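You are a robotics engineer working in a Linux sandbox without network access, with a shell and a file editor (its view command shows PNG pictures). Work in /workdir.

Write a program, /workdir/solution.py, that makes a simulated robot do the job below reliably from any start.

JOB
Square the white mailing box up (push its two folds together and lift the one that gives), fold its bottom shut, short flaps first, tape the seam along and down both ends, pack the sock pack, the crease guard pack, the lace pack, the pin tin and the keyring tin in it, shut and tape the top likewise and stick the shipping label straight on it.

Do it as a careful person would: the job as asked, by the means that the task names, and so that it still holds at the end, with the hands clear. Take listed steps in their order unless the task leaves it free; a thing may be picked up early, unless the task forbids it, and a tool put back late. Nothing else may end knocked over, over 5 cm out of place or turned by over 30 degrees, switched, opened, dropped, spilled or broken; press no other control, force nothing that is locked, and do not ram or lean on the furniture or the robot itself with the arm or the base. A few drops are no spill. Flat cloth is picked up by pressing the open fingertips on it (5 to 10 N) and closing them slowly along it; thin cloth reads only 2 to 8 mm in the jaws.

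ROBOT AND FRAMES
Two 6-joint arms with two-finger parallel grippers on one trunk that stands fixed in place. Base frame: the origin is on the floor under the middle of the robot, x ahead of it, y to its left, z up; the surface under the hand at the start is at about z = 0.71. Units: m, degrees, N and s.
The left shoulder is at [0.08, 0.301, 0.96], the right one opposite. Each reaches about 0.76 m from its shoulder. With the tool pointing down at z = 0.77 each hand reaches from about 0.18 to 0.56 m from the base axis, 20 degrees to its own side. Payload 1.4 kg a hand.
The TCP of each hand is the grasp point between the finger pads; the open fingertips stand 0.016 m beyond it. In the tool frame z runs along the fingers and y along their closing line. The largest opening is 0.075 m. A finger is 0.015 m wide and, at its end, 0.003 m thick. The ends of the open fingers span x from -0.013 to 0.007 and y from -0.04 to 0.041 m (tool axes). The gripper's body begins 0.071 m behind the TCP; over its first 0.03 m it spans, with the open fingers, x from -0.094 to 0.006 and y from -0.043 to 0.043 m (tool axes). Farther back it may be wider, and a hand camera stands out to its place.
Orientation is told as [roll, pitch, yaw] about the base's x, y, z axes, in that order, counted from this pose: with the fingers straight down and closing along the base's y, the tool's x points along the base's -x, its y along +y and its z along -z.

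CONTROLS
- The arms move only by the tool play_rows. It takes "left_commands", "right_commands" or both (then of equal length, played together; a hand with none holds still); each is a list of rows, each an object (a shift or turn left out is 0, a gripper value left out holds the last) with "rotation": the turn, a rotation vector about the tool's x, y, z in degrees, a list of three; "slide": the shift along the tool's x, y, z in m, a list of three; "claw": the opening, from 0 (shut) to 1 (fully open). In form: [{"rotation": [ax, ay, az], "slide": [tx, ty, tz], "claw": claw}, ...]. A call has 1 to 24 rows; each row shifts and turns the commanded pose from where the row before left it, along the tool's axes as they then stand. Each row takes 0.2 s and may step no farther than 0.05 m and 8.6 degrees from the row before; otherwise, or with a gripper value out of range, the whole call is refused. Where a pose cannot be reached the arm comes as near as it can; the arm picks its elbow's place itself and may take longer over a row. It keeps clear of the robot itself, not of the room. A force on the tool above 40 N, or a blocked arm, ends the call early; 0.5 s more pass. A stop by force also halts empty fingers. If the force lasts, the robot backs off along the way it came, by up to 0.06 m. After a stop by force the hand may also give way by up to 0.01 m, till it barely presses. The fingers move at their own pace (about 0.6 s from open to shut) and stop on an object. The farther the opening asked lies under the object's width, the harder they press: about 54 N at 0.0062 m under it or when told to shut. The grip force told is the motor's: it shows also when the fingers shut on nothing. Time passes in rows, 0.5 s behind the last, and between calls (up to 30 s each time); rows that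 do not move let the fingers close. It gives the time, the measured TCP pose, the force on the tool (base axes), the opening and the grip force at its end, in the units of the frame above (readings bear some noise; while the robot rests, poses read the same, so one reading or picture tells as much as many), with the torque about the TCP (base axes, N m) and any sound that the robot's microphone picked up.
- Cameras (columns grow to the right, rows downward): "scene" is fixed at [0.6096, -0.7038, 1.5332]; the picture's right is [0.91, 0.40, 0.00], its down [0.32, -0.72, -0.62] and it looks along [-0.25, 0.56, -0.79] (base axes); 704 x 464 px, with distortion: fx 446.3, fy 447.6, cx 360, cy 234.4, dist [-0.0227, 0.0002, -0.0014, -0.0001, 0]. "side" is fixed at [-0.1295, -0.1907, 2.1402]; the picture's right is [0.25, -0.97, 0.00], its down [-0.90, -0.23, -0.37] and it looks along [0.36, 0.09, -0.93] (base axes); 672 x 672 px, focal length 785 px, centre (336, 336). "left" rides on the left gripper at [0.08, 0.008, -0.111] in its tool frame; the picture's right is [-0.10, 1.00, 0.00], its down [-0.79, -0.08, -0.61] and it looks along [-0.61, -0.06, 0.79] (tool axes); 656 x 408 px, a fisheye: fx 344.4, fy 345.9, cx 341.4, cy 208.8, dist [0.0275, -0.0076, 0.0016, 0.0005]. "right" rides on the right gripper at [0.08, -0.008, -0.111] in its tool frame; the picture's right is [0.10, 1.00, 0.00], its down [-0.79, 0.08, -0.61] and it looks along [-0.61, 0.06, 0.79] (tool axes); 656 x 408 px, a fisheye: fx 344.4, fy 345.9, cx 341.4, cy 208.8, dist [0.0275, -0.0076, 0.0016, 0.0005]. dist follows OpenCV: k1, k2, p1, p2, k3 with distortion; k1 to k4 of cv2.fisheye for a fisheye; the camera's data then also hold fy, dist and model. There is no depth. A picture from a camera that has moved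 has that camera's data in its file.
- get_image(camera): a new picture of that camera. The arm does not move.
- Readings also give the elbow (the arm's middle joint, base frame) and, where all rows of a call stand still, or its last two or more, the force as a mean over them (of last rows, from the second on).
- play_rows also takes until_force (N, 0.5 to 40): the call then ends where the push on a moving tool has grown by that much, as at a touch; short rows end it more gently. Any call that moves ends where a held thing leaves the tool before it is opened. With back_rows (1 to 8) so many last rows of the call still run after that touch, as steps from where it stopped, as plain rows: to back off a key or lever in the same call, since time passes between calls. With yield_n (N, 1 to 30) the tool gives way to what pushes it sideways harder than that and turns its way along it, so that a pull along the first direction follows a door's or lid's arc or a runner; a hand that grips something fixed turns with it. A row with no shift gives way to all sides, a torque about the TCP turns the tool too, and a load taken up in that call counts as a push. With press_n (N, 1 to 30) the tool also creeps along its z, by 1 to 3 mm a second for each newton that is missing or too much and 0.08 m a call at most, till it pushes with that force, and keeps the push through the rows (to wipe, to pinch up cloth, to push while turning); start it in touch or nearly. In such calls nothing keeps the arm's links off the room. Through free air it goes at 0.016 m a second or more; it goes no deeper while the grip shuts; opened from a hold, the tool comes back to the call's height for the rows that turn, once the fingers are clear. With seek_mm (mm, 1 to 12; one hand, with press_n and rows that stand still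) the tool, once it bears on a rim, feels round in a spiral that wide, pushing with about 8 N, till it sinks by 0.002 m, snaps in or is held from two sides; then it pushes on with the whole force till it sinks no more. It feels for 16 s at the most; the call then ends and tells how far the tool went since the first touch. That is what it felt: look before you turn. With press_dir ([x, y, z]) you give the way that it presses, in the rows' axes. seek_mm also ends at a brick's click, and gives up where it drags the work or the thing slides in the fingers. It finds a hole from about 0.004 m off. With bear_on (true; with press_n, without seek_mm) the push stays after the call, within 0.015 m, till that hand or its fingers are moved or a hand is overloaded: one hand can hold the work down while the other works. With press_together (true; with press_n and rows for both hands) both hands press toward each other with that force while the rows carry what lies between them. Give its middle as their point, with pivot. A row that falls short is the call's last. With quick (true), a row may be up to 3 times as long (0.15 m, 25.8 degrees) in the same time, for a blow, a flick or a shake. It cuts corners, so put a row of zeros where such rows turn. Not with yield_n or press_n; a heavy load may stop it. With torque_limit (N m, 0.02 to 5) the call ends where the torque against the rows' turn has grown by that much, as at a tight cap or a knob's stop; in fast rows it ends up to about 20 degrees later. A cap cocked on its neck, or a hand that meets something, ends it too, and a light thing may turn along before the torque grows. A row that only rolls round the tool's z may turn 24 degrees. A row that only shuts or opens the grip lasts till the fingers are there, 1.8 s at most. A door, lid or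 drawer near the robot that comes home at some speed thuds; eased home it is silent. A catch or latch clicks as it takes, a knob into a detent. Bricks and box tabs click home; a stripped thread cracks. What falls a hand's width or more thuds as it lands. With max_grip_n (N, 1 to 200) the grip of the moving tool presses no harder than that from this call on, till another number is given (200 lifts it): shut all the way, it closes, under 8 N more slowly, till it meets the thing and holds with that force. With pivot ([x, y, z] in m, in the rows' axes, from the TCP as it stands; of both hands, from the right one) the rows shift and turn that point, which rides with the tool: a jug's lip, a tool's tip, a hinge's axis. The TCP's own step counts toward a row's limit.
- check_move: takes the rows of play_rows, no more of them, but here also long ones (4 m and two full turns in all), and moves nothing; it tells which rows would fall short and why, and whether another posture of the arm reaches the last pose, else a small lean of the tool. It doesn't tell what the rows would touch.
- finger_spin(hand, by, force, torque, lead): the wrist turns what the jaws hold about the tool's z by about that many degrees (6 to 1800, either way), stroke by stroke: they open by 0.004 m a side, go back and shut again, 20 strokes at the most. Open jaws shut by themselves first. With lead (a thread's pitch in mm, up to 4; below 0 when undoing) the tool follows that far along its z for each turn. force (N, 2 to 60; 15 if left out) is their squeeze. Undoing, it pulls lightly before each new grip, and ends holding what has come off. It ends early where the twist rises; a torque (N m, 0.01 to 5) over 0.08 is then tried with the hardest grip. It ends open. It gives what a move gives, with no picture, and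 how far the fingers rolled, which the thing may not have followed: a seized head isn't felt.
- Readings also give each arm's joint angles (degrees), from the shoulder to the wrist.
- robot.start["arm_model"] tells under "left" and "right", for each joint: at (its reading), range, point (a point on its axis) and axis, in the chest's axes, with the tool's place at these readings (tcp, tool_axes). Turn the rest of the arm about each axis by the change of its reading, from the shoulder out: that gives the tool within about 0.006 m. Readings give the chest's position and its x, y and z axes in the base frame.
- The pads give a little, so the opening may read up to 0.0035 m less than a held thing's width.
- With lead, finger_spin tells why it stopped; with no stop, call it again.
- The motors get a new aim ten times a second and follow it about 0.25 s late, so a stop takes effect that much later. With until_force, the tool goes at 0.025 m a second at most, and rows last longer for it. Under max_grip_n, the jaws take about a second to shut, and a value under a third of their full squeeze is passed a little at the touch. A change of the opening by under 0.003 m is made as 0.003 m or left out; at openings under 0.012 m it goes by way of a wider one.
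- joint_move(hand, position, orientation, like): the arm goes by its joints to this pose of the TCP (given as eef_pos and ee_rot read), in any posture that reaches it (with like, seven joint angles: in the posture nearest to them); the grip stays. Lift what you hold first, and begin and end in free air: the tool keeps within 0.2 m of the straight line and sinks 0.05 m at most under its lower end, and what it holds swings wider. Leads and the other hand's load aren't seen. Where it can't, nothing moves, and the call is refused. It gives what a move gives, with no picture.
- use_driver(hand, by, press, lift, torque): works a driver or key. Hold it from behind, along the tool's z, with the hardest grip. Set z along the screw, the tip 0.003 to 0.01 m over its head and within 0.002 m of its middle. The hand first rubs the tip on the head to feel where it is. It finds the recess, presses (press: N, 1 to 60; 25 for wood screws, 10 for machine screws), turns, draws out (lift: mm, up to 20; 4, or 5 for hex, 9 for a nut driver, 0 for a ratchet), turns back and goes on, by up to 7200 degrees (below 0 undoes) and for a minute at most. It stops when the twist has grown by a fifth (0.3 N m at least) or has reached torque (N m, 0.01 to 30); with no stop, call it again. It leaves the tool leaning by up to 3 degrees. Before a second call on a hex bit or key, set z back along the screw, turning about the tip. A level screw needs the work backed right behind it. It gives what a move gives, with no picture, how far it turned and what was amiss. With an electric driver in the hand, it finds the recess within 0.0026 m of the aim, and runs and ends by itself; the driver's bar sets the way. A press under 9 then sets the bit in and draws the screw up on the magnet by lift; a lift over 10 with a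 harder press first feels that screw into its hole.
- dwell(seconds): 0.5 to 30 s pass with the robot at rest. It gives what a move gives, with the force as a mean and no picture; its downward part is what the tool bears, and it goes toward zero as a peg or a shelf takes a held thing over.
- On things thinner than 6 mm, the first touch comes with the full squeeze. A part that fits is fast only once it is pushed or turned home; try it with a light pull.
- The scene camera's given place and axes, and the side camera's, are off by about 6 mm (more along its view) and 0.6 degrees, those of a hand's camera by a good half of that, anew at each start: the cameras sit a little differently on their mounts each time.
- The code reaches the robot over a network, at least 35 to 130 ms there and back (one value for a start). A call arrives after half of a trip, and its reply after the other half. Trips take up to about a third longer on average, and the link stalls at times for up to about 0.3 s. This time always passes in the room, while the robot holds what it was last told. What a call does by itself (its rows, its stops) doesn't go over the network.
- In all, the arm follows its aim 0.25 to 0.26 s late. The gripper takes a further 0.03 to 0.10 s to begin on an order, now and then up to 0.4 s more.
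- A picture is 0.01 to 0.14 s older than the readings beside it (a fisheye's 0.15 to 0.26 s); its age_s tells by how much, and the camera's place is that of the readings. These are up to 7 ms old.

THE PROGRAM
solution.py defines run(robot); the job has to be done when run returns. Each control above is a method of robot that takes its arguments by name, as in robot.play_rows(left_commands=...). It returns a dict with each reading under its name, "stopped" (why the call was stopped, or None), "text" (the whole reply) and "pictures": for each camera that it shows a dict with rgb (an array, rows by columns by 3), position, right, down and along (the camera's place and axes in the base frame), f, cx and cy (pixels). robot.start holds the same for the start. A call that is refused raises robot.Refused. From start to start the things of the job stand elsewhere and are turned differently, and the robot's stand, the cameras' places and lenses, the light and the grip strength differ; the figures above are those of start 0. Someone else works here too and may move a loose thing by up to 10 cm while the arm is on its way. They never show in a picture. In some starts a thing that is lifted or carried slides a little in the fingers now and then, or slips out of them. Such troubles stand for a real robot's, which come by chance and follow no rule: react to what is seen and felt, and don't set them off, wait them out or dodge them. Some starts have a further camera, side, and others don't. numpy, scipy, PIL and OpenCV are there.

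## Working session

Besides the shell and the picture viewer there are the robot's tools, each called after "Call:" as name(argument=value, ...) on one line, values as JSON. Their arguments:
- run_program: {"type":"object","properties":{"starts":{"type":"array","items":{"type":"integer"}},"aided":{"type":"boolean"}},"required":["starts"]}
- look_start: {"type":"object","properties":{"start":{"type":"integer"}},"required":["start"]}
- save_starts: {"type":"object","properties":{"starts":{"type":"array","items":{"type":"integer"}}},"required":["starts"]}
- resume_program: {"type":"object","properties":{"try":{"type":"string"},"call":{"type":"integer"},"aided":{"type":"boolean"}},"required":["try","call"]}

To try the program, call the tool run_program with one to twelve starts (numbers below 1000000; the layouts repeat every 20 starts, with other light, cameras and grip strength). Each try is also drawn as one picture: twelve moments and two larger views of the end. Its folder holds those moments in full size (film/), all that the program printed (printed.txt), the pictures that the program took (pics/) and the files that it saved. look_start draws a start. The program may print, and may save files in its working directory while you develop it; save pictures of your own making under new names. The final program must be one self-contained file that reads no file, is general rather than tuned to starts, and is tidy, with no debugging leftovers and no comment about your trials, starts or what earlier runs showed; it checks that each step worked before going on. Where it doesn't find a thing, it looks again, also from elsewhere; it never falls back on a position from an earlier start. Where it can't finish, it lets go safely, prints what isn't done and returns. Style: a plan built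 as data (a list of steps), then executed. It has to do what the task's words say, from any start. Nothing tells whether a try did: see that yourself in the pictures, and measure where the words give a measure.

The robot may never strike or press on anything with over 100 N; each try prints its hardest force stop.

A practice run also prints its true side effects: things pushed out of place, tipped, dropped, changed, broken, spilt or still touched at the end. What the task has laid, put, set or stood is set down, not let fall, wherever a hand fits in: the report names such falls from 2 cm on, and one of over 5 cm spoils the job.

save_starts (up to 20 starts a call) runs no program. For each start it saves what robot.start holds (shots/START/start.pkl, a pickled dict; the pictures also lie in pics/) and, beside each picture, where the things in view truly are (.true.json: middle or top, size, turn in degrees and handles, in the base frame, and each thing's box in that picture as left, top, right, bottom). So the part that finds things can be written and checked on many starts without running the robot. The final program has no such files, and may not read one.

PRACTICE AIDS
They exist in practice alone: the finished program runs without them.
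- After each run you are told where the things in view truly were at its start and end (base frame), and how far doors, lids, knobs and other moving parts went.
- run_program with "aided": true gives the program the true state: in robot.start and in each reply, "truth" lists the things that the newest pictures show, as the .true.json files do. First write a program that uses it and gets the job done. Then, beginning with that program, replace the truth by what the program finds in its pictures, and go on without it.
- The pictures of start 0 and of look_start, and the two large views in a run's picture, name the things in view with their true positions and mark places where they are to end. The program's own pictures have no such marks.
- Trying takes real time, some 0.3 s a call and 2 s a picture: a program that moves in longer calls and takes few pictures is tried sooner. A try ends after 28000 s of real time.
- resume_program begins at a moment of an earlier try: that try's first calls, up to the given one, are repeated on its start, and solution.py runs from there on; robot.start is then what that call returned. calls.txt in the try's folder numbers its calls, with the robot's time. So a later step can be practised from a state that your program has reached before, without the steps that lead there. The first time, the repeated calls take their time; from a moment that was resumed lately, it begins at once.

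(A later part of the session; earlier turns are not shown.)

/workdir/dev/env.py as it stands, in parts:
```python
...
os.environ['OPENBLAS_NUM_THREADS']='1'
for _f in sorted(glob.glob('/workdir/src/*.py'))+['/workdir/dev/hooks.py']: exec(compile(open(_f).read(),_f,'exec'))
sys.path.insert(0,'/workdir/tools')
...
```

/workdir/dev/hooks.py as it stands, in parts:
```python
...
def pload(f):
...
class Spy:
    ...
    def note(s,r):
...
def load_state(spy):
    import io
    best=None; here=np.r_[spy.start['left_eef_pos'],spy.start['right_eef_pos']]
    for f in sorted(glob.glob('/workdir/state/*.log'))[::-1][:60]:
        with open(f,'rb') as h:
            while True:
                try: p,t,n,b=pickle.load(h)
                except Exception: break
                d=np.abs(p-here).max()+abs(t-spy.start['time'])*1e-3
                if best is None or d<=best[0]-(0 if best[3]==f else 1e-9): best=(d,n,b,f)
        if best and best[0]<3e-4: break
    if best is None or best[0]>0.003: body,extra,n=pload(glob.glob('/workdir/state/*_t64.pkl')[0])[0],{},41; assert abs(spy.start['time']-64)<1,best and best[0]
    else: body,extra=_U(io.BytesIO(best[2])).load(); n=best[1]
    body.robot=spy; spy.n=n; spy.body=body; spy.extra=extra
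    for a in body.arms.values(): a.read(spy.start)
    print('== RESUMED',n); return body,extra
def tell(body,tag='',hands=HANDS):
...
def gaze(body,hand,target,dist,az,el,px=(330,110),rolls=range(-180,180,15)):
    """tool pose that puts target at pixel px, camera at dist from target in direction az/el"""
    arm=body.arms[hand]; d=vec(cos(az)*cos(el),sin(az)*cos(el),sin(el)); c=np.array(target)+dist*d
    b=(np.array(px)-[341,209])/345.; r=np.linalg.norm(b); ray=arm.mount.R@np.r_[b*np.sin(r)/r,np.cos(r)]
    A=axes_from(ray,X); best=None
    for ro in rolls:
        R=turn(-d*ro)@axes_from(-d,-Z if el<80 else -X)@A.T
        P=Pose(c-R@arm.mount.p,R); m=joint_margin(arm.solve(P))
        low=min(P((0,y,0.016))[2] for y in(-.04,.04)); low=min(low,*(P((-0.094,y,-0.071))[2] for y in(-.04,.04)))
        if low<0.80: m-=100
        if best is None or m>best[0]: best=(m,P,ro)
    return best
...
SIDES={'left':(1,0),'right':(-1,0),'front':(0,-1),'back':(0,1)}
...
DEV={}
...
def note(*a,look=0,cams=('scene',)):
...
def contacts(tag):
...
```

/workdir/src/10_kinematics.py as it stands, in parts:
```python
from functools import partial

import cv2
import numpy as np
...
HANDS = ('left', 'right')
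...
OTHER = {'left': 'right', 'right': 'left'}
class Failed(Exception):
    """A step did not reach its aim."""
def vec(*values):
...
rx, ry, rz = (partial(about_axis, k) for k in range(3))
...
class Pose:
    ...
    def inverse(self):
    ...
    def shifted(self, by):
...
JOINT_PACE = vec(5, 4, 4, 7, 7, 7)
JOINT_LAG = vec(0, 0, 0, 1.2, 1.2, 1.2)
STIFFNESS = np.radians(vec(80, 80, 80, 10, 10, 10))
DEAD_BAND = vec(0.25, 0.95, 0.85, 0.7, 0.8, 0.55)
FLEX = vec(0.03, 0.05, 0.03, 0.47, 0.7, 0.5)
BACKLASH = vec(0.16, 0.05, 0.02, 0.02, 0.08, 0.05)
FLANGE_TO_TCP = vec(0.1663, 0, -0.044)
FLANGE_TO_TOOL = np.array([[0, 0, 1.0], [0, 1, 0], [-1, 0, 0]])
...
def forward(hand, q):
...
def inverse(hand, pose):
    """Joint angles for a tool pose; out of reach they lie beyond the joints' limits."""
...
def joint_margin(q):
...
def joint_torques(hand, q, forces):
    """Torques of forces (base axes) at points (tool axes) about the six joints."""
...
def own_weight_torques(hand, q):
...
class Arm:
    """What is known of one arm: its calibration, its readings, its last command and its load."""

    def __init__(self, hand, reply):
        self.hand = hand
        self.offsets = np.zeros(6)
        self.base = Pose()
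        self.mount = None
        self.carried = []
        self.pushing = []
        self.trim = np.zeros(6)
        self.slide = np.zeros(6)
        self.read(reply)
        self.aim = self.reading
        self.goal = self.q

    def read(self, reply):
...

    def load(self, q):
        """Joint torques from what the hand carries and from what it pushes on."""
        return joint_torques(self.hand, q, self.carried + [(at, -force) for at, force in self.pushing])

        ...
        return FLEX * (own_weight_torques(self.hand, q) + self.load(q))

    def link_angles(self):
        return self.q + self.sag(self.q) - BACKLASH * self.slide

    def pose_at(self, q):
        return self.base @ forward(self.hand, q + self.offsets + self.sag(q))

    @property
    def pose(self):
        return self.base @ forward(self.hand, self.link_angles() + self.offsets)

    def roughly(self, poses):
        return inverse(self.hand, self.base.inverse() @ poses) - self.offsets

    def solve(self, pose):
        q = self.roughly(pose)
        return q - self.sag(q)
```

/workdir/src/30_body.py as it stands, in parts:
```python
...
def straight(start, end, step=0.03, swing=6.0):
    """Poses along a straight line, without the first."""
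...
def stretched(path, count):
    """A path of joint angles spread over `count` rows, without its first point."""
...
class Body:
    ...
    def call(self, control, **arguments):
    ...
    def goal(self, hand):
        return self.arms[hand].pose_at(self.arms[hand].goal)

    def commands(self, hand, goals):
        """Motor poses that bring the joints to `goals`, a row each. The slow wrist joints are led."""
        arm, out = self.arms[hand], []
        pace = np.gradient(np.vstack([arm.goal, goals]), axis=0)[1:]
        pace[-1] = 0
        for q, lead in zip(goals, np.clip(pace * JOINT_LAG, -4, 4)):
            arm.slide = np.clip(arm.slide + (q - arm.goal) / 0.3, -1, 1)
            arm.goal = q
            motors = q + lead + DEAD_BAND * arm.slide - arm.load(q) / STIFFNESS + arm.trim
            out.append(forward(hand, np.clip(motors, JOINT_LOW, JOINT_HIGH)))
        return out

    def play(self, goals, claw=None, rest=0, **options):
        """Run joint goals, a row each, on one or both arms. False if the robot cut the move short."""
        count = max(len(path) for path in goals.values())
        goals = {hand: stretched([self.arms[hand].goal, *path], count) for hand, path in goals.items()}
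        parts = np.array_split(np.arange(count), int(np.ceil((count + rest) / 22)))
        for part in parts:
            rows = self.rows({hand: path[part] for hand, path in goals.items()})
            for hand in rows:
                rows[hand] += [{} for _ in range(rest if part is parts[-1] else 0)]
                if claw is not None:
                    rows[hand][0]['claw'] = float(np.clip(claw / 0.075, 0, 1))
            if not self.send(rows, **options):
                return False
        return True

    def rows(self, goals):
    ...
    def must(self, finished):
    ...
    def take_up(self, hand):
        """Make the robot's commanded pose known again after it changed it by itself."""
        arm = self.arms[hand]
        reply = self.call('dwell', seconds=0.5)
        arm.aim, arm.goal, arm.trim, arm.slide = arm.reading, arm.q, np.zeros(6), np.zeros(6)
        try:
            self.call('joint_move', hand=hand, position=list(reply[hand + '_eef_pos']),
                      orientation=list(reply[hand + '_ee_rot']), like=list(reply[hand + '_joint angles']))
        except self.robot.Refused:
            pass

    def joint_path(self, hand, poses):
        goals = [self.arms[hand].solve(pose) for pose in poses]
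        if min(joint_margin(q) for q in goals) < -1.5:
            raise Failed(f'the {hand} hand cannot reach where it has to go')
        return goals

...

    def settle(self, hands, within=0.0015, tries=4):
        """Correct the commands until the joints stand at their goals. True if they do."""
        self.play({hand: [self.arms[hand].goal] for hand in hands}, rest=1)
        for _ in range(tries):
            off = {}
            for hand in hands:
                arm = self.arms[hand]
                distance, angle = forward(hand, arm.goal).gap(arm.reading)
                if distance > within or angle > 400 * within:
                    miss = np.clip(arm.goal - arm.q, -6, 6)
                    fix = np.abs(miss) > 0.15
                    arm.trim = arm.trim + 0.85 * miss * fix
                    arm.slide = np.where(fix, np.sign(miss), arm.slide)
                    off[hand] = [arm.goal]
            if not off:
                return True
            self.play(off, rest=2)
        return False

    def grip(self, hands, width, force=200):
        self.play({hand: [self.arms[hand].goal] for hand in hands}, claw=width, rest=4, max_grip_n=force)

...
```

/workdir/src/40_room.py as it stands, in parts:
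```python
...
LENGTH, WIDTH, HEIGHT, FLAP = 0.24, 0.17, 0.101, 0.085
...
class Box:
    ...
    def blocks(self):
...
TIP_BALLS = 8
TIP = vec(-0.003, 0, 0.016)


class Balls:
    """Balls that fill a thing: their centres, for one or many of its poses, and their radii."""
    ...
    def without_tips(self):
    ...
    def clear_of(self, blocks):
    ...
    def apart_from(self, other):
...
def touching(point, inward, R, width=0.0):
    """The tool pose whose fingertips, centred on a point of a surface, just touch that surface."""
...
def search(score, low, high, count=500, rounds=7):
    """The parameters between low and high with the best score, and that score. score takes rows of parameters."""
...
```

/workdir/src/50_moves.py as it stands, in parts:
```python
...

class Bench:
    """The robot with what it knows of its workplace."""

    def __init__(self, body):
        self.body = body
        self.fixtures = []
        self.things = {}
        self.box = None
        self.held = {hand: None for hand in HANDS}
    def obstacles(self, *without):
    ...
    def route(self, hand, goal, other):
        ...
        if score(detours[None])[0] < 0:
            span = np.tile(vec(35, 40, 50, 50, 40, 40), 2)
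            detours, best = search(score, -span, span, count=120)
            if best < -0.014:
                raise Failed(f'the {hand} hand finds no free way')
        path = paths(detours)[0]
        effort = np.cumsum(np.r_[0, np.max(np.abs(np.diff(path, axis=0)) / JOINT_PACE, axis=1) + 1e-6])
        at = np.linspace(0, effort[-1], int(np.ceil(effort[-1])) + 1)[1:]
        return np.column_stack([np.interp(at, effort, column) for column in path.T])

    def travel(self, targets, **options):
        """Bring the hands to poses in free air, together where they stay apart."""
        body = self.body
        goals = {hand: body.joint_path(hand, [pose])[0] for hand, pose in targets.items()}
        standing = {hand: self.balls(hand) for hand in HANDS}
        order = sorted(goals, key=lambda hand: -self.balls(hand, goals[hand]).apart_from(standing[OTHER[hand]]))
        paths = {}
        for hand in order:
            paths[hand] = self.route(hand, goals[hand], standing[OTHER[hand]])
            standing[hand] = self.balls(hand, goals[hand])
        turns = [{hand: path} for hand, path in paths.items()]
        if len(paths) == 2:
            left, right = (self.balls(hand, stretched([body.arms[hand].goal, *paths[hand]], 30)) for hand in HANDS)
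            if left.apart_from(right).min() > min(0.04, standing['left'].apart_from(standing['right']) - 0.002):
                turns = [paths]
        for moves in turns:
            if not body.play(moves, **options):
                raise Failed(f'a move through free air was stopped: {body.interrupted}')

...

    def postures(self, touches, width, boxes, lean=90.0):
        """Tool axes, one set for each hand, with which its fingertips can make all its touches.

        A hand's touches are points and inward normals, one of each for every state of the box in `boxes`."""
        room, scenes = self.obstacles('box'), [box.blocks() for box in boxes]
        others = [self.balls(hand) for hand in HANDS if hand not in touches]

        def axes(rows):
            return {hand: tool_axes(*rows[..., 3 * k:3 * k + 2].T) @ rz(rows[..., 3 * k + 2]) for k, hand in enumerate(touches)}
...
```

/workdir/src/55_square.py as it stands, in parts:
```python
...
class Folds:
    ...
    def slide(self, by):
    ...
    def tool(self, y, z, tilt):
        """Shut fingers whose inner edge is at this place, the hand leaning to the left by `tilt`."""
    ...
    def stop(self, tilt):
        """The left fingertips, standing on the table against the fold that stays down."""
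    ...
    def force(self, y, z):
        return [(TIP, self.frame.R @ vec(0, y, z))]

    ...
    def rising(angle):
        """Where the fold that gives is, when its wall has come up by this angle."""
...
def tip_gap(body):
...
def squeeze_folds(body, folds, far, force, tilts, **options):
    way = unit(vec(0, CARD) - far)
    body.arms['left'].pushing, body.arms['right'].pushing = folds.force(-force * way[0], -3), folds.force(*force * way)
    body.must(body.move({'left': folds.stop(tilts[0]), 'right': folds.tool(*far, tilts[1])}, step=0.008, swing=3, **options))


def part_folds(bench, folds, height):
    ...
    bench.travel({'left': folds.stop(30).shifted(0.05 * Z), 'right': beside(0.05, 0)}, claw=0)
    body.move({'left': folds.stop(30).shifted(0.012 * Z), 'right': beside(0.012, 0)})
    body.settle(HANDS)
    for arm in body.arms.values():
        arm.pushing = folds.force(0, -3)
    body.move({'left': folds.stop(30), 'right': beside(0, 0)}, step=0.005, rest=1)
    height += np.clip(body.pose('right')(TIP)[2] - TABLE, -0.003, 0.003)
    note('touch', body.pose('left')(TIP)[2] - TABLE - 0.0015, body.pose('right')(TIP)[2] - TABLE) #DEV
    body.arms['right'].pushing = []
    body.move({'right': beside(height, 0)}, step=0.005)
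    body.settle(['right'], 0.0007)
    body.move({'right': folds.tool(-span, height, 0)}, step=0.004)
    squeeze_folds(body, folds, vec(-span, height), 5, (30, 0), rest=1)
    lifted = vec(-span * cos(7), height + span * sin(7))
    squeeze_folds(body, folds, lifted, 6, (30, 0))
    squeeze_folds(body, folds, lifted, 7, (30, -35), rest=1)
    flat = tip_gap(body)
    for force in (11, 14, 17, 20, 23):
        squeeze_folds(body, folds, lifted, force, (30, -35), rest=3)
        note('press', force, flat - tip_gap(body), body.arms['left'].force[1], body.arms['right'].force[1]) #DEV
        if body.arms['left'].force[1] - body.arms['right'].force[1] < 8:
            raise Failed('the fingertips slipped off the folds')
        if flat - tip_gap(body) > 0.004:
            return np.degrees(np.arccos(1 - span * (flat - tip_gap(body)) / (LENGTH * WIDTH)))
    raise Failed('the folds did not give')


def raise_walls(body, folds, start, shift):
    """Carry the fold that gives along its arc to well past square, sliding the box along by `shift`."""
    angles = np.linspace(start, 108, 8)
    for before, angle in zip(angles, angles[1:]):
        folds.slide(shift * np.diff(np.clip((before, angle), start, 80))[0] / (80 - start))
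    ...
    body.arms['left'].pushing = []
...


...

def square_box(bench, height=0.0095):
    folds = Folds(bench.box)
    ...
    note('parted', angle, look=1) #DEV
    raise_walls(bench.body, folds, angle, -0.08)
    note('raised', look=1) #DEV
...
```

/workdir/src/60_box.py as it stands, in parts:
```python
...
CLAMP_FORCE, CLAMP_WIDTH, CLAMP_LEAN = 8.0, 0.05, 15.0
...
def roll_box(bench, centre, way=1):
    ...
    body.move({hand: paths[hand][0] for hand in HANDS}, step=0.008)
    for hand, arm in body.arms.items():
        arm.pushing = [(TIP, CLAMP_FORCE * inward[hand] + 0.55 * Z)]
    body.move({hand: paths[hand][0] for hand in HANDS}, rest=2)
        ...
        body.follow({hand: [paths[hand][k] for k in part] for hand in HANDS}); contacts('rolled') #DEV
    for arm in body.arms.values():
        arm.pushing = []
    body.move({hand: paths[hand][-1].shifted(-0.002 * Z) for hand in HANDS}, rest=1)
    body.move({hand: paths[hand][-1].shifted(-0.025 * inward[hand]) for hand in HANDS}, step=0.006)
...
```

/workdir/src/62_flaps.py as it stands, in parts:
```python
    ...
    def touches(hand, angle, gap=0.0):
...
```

Call:
resume_program(try="040_start40", call=95, aided=true)

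```text
start 40: the program ran to its end; ended at 259 s after 42 calls; force stops 0; side effects: none; picture: runs/043_start40/film.png
truly, at the start (base frame, m): white mailing box middle [0.335, 0.035, 0.712], turned -90.0 degrees; sock pack middle [0.445, 0.37, 0.735], turned -90.0 degrees; white mailing box inside top [0.29, 0.035, 0.798], turned -90.0 degrees; crease guard pack middle [0.35, 0.375, 0.733], turned -90.0 degrees; lace pack middle [0.26, 0.38, 0.729], turned -90.0 degrees; pin tin middle [0.405, 0.25, 0.729], turned -90.0 degrees; keyring tin middle [0.29, 0.255, 0.727], turned -90.0 degrees; shipping label middle [0.37, -0.512, 0.791], turned -90.0 degrees; white mailing box front bottom flap middle [0.241, 0.035, 0.712], turned to 0.0 degrees (shut 90.0, open 0.0); white mailing box left bottom flap middle [0.245, 0.07, 0.719], turned to 0.0 degrees (shut 90.0, open 0.0); white mailing box left wall middle [0.335, 0.07, 0.719], turned to 2.0 degrees (shut 90.0, open 0.0); white mailing box back bottom flap middle [0.241, -0.135, 0.722], turned to 0.0 degrees (shut 90.0, open 0.0); white mailing box back wall middle [0.335, -0.135, 0.722], turned to 178.0 degrees (shut 90.0, open 0.0); white mailing box right bottom flap middle [0.245, -0.17, 0.715], turned to -0.0 degrees (shut 90.0, open 0.0); white mailing box right wall middle [0.335, -0.17, 0.715], turned to 2.0 degrees (shut 90.0, open 0.0); white mailing box front top flap middle [0.429, 0.035, 0.712], turned to 0.0 degrees (shut 90.0, open 0.0)
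truly, at the end (base frame, m): white mailing box middle [0.198, -0.037, 0.846], turned -82.0 degrees; sock pack middle [0.445, 0.37, 0.735], turned -90.0 degrees; white mailing box inside top [0.284, -0.024, 0.891], turned -82.0 degrees; crease guard pack middle [0.35, 0.375, 0.733], turned -90.0 degrees; lace pack middle [0.26, 0.38, 0.729], turned -90.0 degrees; pin tin middle [0.405, 0.25, 0.729], turned -90.0 degrees; keyring tin middle [0.29, 0.255, 0.727], turned -90.0 degrees; shipping label middle [0.37, -0.512, 0.791], turned -90.0 degrees; label feeder middle [0.396, -0.512, 0.753], turned -90.0 degrees; red tape gun middle [0.363, -0.365, 0.745], turned 0.0 degrees; tan work board middle [0.365, -0.44, 0.713], turned -90.0 degrees; prize board middle [0.35, 0.325, 0.713], turned -90.0 degrees; white mailing box right wall middle [0.302, -0.146, 0.846], turned to 89.4 degrees (shut 90.0, open 0.0); white mailing box right bottom flap middle [0.296, -0.103, 0.895], turned to 87.2 degrees (shut 90.0, open 0.0); red t-shirt middle [0.474, 0.629, 0.75], its own corners (two of the hem, then the upper outer ends) [[0.555, 0.584, 0.716], [0.387, 0.559, 0.726], [0.41, 0.616, 0.715], [0.51, 0.629, 0.715]], the middle of its top edge [0.387, 0.689, 0.72], 19% lying open; white mailing box left wall middle [0.268, 0.096, 0.846], turned to 89.4 degrees (shut 90.0, open 0.0)
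truly, parts that move: white mailing box front bottom flap turns from 90 (shut) to 0 (open) degrees: 0 at the start, 0 to 90 on the way, 53 at the end; white mailing box left bottom flap turns from 90 (shut) to 0 (open) degrees: 0 at the start, 0 to 139.9 on the way, 87.9 at the end; white mailing box left wall turns from 90 (shut) to 0 (open) degrees: 2 at the start, 2 to 90.4 on the way, 89.4 at the end; white mailing box back bottom flap turns from 90 (shut) to 0 (open) degrees: 0 at the start, 0 to 26.8 on the way, 13.1 at the end; white mailing box back wall turns from 90 (shut) to 0 (open) degrees: 178 at the start, 89.6 to 178 on the way, 90.6 at the end; white mailing box right bottom flap turns from 90 (shut) to 0 (open) degrees: -0 at the start, -0 to 141.1 on the way, 87.2 at the end; white mailing box right wall turns from 90 (shut) to 0 (open) degrees: 2 at the start, 2 to 90.4 on the way, 89.4 at the end; white mailing box front top flap turns from 90 (shut) to 0 (open) degrees: 0 at the start, -2 to 3.7 on the way, 1.8 at the end
== RESUMED 99
  free   box [ 0.339 -0.03   0.846] u [0.04 1.   0.  ] w [ 0.  0. -1.] yaw 87.8 corner 89.6 fit mm 0.4/4 B:0,-0,0,0 T:0,-0,0,0
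  postures [-26.   1.  92.  24. -16. -82.] 0.562
  fold 35.5   box [ 0.339 -0.03   0.846] u [0.04 1.   0.  ] w [-0.  0. -1.] yaw 87.8 corner 89.8 fit mm 0.7/9 B:19,20,0,0 T:0,-0,0,0
  fold 71   box [ 0.34  -0.03   0.846] u [ 0.04  1.   -0.  ] w [ 0. -0. -1.] yaw 87.7 corner 89.8 fit mm 1.4/9 B:62,64,0,0 T:0,-0,0,0
  fold 106.5   box [ 0.342 -0.03   0.846] u [ 0.04  1.   -0.  ] w [ 0. -0. -1.] yaw 87.7 corner 89.8 fit mm 2.1/9 B:104,107,0,0 T:0,-0,0,0
  fold 142   box [ 0.342 -0.03   0.846] u [ 0.04  1.   -0.  ] w [-0. -0. -1.] yaw 87.9 corner 89.9 fit mm 2.8/9 B:136,138,0,0 T:0,-0,0,0
  held l [0.34  0.04  0.848] F[ 0.5  1.7 -2.9] r [ 0.334 -0.1    0.849] F[ 0.6 -1.  -4.6]   box [ 0.342 -0.03   0.846] u [ 0.04  1.   -0.  ] w [-0. -0. -1.] yaw 87.9 corner 89.9 fit mm 2.7/9 B:140,141,0,0 T:0,-0,0,0
  short   box [ 0.341 -0.03   0.846] u [0.04 1.   0.  ] w [ 0.  0. -1.] yaw 87.9 corner 89.9 fit mm 1.6/9 B:85,86,0,0 T:0,-0,0,0
== MARK short call 120 time 214.5
  postures [-40.   4.  51.  31. -33. -73.] 0.7132
  fold 22.5   box [ 0.344 -0.028  0.846] u [-0.  1.  0.] w [-0.  0. -1.] yaw 90.2 corner 91.8 fit mm 1.7/9 B:85,86,8,9 T:0,0,0,0
  fold 45   box [ 0.348 -0.028  0.846] u [0. 1. 0.] w [-0.  0. -1.] yaw 89.9 corner 91.1 fit mm 1.6/9 B:85,86,20,17 T:0,0,-2,0
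  fold 67.5   box [ 0.345 -0.028  0.846] u [0.01 1.   0.  ] w [ 0.  0. -1.] yaw 89.4 corner 90.5 fit mm 1.5/9 B:88,88,60,24 T:0,0,0,0
  fold 90   box [ 0.341 -0.028  0.846] u [0.01 1.   0.  ] w [ 0.  0. -1.] yaw 89.4 corner 90.5 fit mm 1.7/9 B:90,90,90,27 T:0,0,3,0
  held l [ 0.415 -0.036  0.932] F[-5.9 -1.9 -7.5] r [ 0.308 -0.023  0.905] F[ 5.3  2.  -8.3]   box [ 0.34  -0.028  0.846] u [0.01 1.   0.  ] w [ 0.  0. -1.] yaw 89.6 corner 90.6 fit mm 1.7/9 B:90,90,90,27 T:0,0,4,0
  long   box [ 0.285 -0.025  0.846] u [-0.14  0.99  0.  ] w [ 0.  0. -1.] yaw 98.1 corner 90.6 fit mm 1.5/9 B:88,87,53,13 T:0,-0,2,0
  end   box [ 0.285 -0.025  0.846] u [-0.14  0.99  0.  ] w [-0.  0. -1.] yaw 98.0 corner 90.6 fit mm 1.1/4 B:88,87,53,13 T:0,-0,2,0
== MARK end call 141 time 258.9
```

```bash
cd /workdir
python3 - <<'E'
s=open('/workdir/src/10_kinematics.py').read()
s=s.replace("""        self.pushing = []
""","""        self.contact, self.push = TIP, np.zeros(3)
""")
a=s.index('    def load(self, q):'); b=s.index('    def roughly')
s=s[:a]+'''    @property
    def state(self):
        return np.r_[self.goal, self.push]

    def load(self, q, push):
        """Joint torques from what the hand carries and from the force with which it pushes."""
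        return joint_torques(self.hand, q, self.carried + [(self.contact, -push)])

    def sag(self, q, push):
        return FLEX * (own_weight_torques(self.hand, q) + self.load(q, push))

    def link_angles(self):
        return self.q + self.sag(self.q, self.push) - BACKLASH * self.slide

    @property
    def pose(self):
        return self.base @ forward(self.hand, self.link_angles() + self.offsets)

    @property
    def target(self):
        return self.base @ forward(self.hand, self.goal + self.offsets + self.sag(self.goal, self.push))

    @property
    def miss(self):
        """How far the point of contact is from where it was sent."""
        return self.pose(self.contact) - self.target(self.contact)

'''+s[b:]
s=s.replace('''    def solve(self, pose):
        q = self.roughly(pose)
        return q - self.sag(q)''','''    def solve(self, pose, push=np.zeros(3)):
        """The state that puts the tool at a pose while it pushes with this force."""
        q = self.roughly(pose)
        return np.r_[q - self.sag(q, push), push]''')
s=s.replace("FLANGE_TO_TCP = ","TIP = vec(-0.003, 0, 0.016)\nFLANGE_TO_TCP = ")
s=s.replace('its last command and its load."""','its last command and its load.\n\n    A state of the arm is six joint angles and the force with which its point of contact pushes."""')
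open('/workdir/src/10_kinematics.py','w').write(s)
s=open('/workdir/src/40_room.py').read().replace("TIP = vec(-0.003, 0, 0.016)\n","")
open('/workdir/src/40_room.py','w').write(s)

s=open('/workdir/src/30_body.py').read()
s=s.replace("return self.arms[hand].pose_at(self.arms[hand].goal)","return self.arms[hand].target")
s=s.replace('''    def commands(self, hand, goals):
        """Motor poses that bring the joints to `goals`, a row each. The slow wrist joints are led."""
        arm, out = self.arms[hand], []
        pace = np.gradient(np.vstack([arm.goal, goals]), axis=0)[1:]
        pace[-1] = 0
        for q, lead in zip(goals, np.clip(pace * JOINT_LAG, -4, 4)):
            arm.slide = np.clip(arm.slide + (q - arm.goal) / 0.3, -1, 1)
            arm.goal = q
            motors = q + lead + DEAD_BAND * arm.slide - arm.load(q) / STIFFNESS + arm.trim''','''    def commands(self, hand, states):
        """Motor poses that bring the arm through states, a row each. The slow wrist joints are led."""
        arm, out = self.arms[hand], []
        pace = np.gradient(np.vstack([arm.goal, states[:, :6]]), axis=0)[1:]
        pace[-1] = 0
        for q, push, lead in zip(states[:, :6], states[:, 6:], np.clip(pace * JOINT_LAG, -4, 4)):
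            arm.slide = np.clip(arm.slide + (q - arm.goal) / 0.3, -1, 1)
            arm.goal, arm.push = q, push
            motors = q + lead + DEAD_BAND * arm.slide - arm.load(q, push) / STIFFNESS + arm.trim''')
s=s.replace('"""Run joint goals, a row each,','"""Run states, a row each,').replace("stretched([self.arms[hand].goal, *path], count)","stretched([self.arms[hand].state, *path], count)")
s=s.replace("        arm.aim, arm.goal, arm.trim, arm.slide = arm.reading, arm.q, np.zeros(6), np.zeros(6)\n","        arm.aim, arm.goal, arm.push, arm.trim, arm.slide = arm.reading, arm.q, np.zeros(3), np.zeros(6), np.zeros(6)\n")
a=s.index('    def joint_path'); b=s.index('    def settle')
s=s[:a]+'''    def states(self, hand, poses, push=(0, 0, 0)):
        """The arm's states for poses and for one force, or a force for each pose."""
        poses = list(poses)
        states = np.array([self.arms[hand].solve(*pair) for pair in zip(poses, np.broadcast_to(push, (len(poses), 3)))])
        if joint_margin(states[:, :6]).min() < -1.5:
            raise Failed(f'the {hand} hand cannot reach where it has to go')
        return states

    def follow(self, paths, push={}, **options):
        """Run tool poses, a row each."""
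        return self.play({hand: self.states(hand, poses, push.get(hand, 0 * Z)) for hand, poses in paths.items()}, **options)

    def move(self, targets, push={}, step=0.03, swing=6.0, **options):
        """Straight lines to the targets, on which the pushes change evenly to the given ones."""
        paths = {hand: straight(self.goal(hand), pose, step, swing) for hand, pose in targets.items()}
        ramps = {hand: stretched([self.arms[hand].push, push.get(hand, 0 * Z)], len(path)) for hand, path in paths.items()}
        return self.follow(paths, ramps, **options)

    def swing(self, targets, **options):
        """To the targets with every joint turning evenly."""
        paths = {}
        for hand, pose in targets.items():
            start, end = self.arms[hand].state, self.states(hand, [pose])[0]
            paths[hand] = stretched([start, end], max(1, int(np.ceil(np.max(np.abs(end - start)[:6] / JOINT_PACE)))))
        return self.play(paths, **options)

    def stay(self, hands, **options):
        return self.play({hand: [self.arms[hand].state] for hand in hands}, **options)

'''+s[b:]
s=s.replace("        self.play({hand: [self.arms[hand].goal] for hand in hands}, rest=1)","        self.stay(hands, rest=1)")
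s=s.replace("            off = {}\n","            off = []\n").replace("off[hand] = [arm.goal]","off.append(hand)").replace("self.play(off, rest=2)","self.stay(off, rest=2)")
s=s.replace("self.play({hand: [self.arms[hand].goal] for hand in hands}, claw=width","self.stay(hands, claw=width")
open('/workdir/src/30_body.py','w').write(s)

s=open('/workdir/src/50_moves.py').read()
s=s.replace("return np.column_stack([np.interp(at, effort, column) for column in path.T])","return np.column_stack([np.interp(at, effort, column) for column in path.T] + [0 * at] * 3)")
s=s.replace("body.joint_path(hand, [pose])[0]","body.states(hand, [pose])[0, :6]").replace("stretched([body.arms[hand].goal, *paths[hand]], 30))","stretched([body.arms[hand].state, *paths[hand]], 30)[:, :6])")
a=s.index('    def postures')
s=s[:a]+'''    def posture(self, hand, touch, others=None):
        """Tool axes with which the fingertips can make a series of touches."""
        arm, room = self.body.arms[hand], self.obstacles('box')
        scenes = [box.blocks() for box in touch.boxes]
        others = self.balls(OTHER[hand]) if others is None else others
        turns = np.array([box.pose.R @ touch.boxes[0].pose.R.T for box in touch.boxes])

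        def axes(rows):
            return touch.axes @ ry(rows[..., 0]) @ rx(rows[..., 1]) @ rz(rows[..., 2] + 180 * (rows[..., 3] > 0))

        def score(rows):
            R = turns @ axes(rows)[:, None]
            q = arm.roughly(touching(touch.points, touch.inward, R, touch.width))
            balls = self.balls(hand, q, touch.width)
            rest = balls.without_tips()
            own = np.stack([Balls(rest.centres[:, k], rest.radii).clear_of(scene) for k, scene in enumerate(scenes)], axis=1)
            margins = joint_margin(q) / 12, rest.clear_of(room) / 0.02, own / 0.008, balls.apart_from(others) / 0.025
            return np.minimum(np.min(margins, axis=(0, 2)), 1) - np.hypot(rows[:, 0], rows[:, 1]) / 100

        span = np.r_[touch.freedom, 1]
        best, margin = search(score, -span, span, count=120)
        note('posture', hand, best.round(), margin) #DEV
        if margin < -0.8:
            raise Failed(f'the {hand} hand finds no posture for its work')
        return axes(best)
'''
s=s.replace('''class Bench:''','''class Touch(NamedTuple):
    """Where fingertips have to be, and which way they press, for each of some states of the box.

    The tool may differ from `axes` by a half turn, and by the angles of `freedom` about its y, its x and its z."""
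    boxes: list
    points: np.ndarray
    inward: np.ndarray
    axes: np.ndarray
    freedom: tuple
    width: float = 0.0


class Bench:''')
open('/workdir/src/50_moves.py','w').write(s)
s=open('/workdir/src/10_kinematics.py').read().replace("from functools import partial\n","from functools import partial\nfrom typing import NamedTuple\n")
open('/workdir/src/10_kinematics.py','w').write(s)

s=open('/workdir/src/60_box.py').read()
a=s.index("    for hand, arm in body.arms.items():\n        arm.pushing")
s=s[:a]+'''    push = {hand: CLAMP_FORCE * inward[hand] + 0.55 * Z for hand in HANDS}
    body.move({hand: paths[hand][0] for hand in HANDS}, push, rest=2)
    body.must(body.follow({hand: paths[hand][1:] for hand in HANDS}, push))
    contacts('rolled') #DEV
    body.move({hand: paths[hand][-1].shifted(-0.002 * Z) for hand in HANDS}, rest=1)
    body.move({hand: paths[hand][-1].shifted(-0.025 * inward[hand]) for hand in HANDS}, step=0.006)
    bench.box.pose = goal
'''
open('/workdir/src/60_box.py','w').write(s)

s=open('/workdir/src/55_square.py').read()
s=s.replace("return [(TIP, self.frame.R @ vec(0, y, z))]","return self.frame.R @ vec(0, y, z)")
s=s.replace('''    body.arms['left'].pushing, body.arms['right'].pushing = folds.force(-force * way[0], -3), folds.force(*force * way)
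    body.must(body.move({'left': folds.stop(tilts[0]), 'right': folds.tool(*far, tilts[1])}, step=0.008, swing=3, **options))''',
'''    push = {'left': folds.force(-force * way[0], -3), 'right': folds.force(*force * way)}
    body.must(body.move({'left': folds.stop(tilts[0]), 'right': folds.tool(*far, tilts[1])}, push, step=0.008, swing=3, **options))''')
s=s.replace('''    for arm in body.arms.values():
        arm.pushing = folds.force(0, -3)
    body.move({'left': folds.stop(30), 'right': beside(0, 0)}, step=0.005, rest=1)''','''    body.move({'left': folds.stop(30), 'right': beside(0, 0)}, dict.fromkeys(HANDS, -3 * Z), step=0.005, rest=1)''')
s=s.replace("    body.arms['right'].pushing = []\n","").replace("> 0.004:\n            return np.degrees(np.arccos(1 - span * (flat - tip_gap(body)) / (LENGTH * WIDTH)))","> 0.0025:\n            return 20.0")
a=s.index('def raise_walls'); b=s.index('def square_box')
s=s[:a]+'''def raise_walls(body, folds, start):
    """Carry the fold that gives along its arc to well past square."""
    for angle in np.linspace(start, 108, 8)[1:]:
        force = np.interp(angle, (20, 40, 60, 100), (10, 7, 5, 4))
        squeeze_folds(body, folds, folds.rising(angle), force, (np.interp(angle, (40, 100), (30, 52)), np.interp(angle, (20, 90), (-35, -22))))
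    body.move({'right': folds.tool(*folds.rising(108), -22)}, {'right': folds.force(2, -10)}, rest=1)
    body.move({'left': folds.tool(0.07, 0.06, 52)})
    body.move({'left': folds.tool(0.17, 0.15, 52)})


def bend_over(body, folds, start, seconds):
    """With the right fingertips on the risen fold, hold the walls far past square, so that the creases take a set."""
    arm = body.arms['right']
    arc = [folds.tool(*folds.rising(angle), -22) for angle in np.arange(start, 137, 3)]
    body.follow({'right': arc}, {'right': folds.force(1.5, -10)}, rest=1)
    note('bent', (folds.frame.inverse()(arm.pose(TIP))), arm.force) #DEV
    body.call('dwell', seconds=seconds)
    folds.slide(np.clip(folds.frame.inverse()(arm.pose(TIP))[1] - folds.rising(135)[0] + 0.003, -0.03, 0.06))
    body.follow({'right': [folds.tool(*folds.rising(angle) + (0, 0.002), -22) for angle in np.arange(135, 89, -4)]})
    body.move({'right': folds.tool(*folds.rising(90) + (-0.03, 0.03), -22)})


'''+s[b:].replace("angle, -0.08)","angle)")
open('/workdir/src/55_square.py','w').write(s)

h=open('/workdir/dev/hooks.py').read()
h=h.replace("    for a in body.arms.values(): a.read(spy.start)\n","    for a in body.arms.values(): a.read(spy.start)\n")
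h+="\nArm.contact=TIP; Arm.push=np.zeros(3)\n"
h=h.replace("joint_margin(arm.solve(P))","joint_margin(arm.roughly(P))")
open('/workdir/dev/hooks.py','w').write(h)
E
grep -n "sag\|pushing\|joint_path\|pose_at" src/*.py | grep -v "^src/10"
cat > /tmp/a.py <<'E'
exec(open('/workdir/dev/env.py').read())
V=pload('runs/043_start40/views.pkl')
for v in V:
    T=v.truth
    for n,sd in SIDES.items():
        w=T.get('box' if n=='front' else f'box {n} wall'); f=T.get(f'box {n} bottom flap')
        if w and f and n in('left','front'):
            d=np.array(f['centre'])-w['centre']; print(n,f['now'],round(np.hypot(*d[:2]),4),round(d[2],4),f.get('size'),w.get('size'))
E
python3 /tmp/a.py | sort -u -k1,1 -k2,2n | head -24
```

```text
src/62_flaps.py:39:            arm.pushing = [(TIP, FLAP_FORCE * min(1, (part.mean() - start) / 40) * touches(hand, part[-1])[1])]
src/62_flaps.py:45:        arm.pushing = []
front 0.0 0.0 0.094 None [0.24, 0.101, 0.004]
front 7.5 0.006 0.094 None [0.24, 0.101, 0.004]
front 19.8 0.015 0.092 None [0.24, 0.101, 0.004]
front 53.0 0.0344 0.077 None [0.24, 0.101, 0.004]
front 59.8 0.038 0.073 None [0.24, 0.101, 0.004]
front 89.9 0.044 0.051 None [0.24, 0.101, 0.004]
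front 90.0 0.043 0.051 None [0.24, 0.101, 0.004]
left 19.0 0.014 0.088 None None
left 62.2 0.0381 0.067 None None
left 84.9 0.043 0.051 None None
left 85.0 0.043 0.051 None None
left 85.4 0.043 0.051 None None
left 87.9 0.0433 0.049 None None
left 88.2 0.043 0.049 None None
left 89.7 0.043 0.047 None None
left 89.8 0.043 0.047 None None
left 104.4 0.042 0.037 None None
left 136.0 0.03 0.016 None None
left 139.9 0.028 0.014 None None
```

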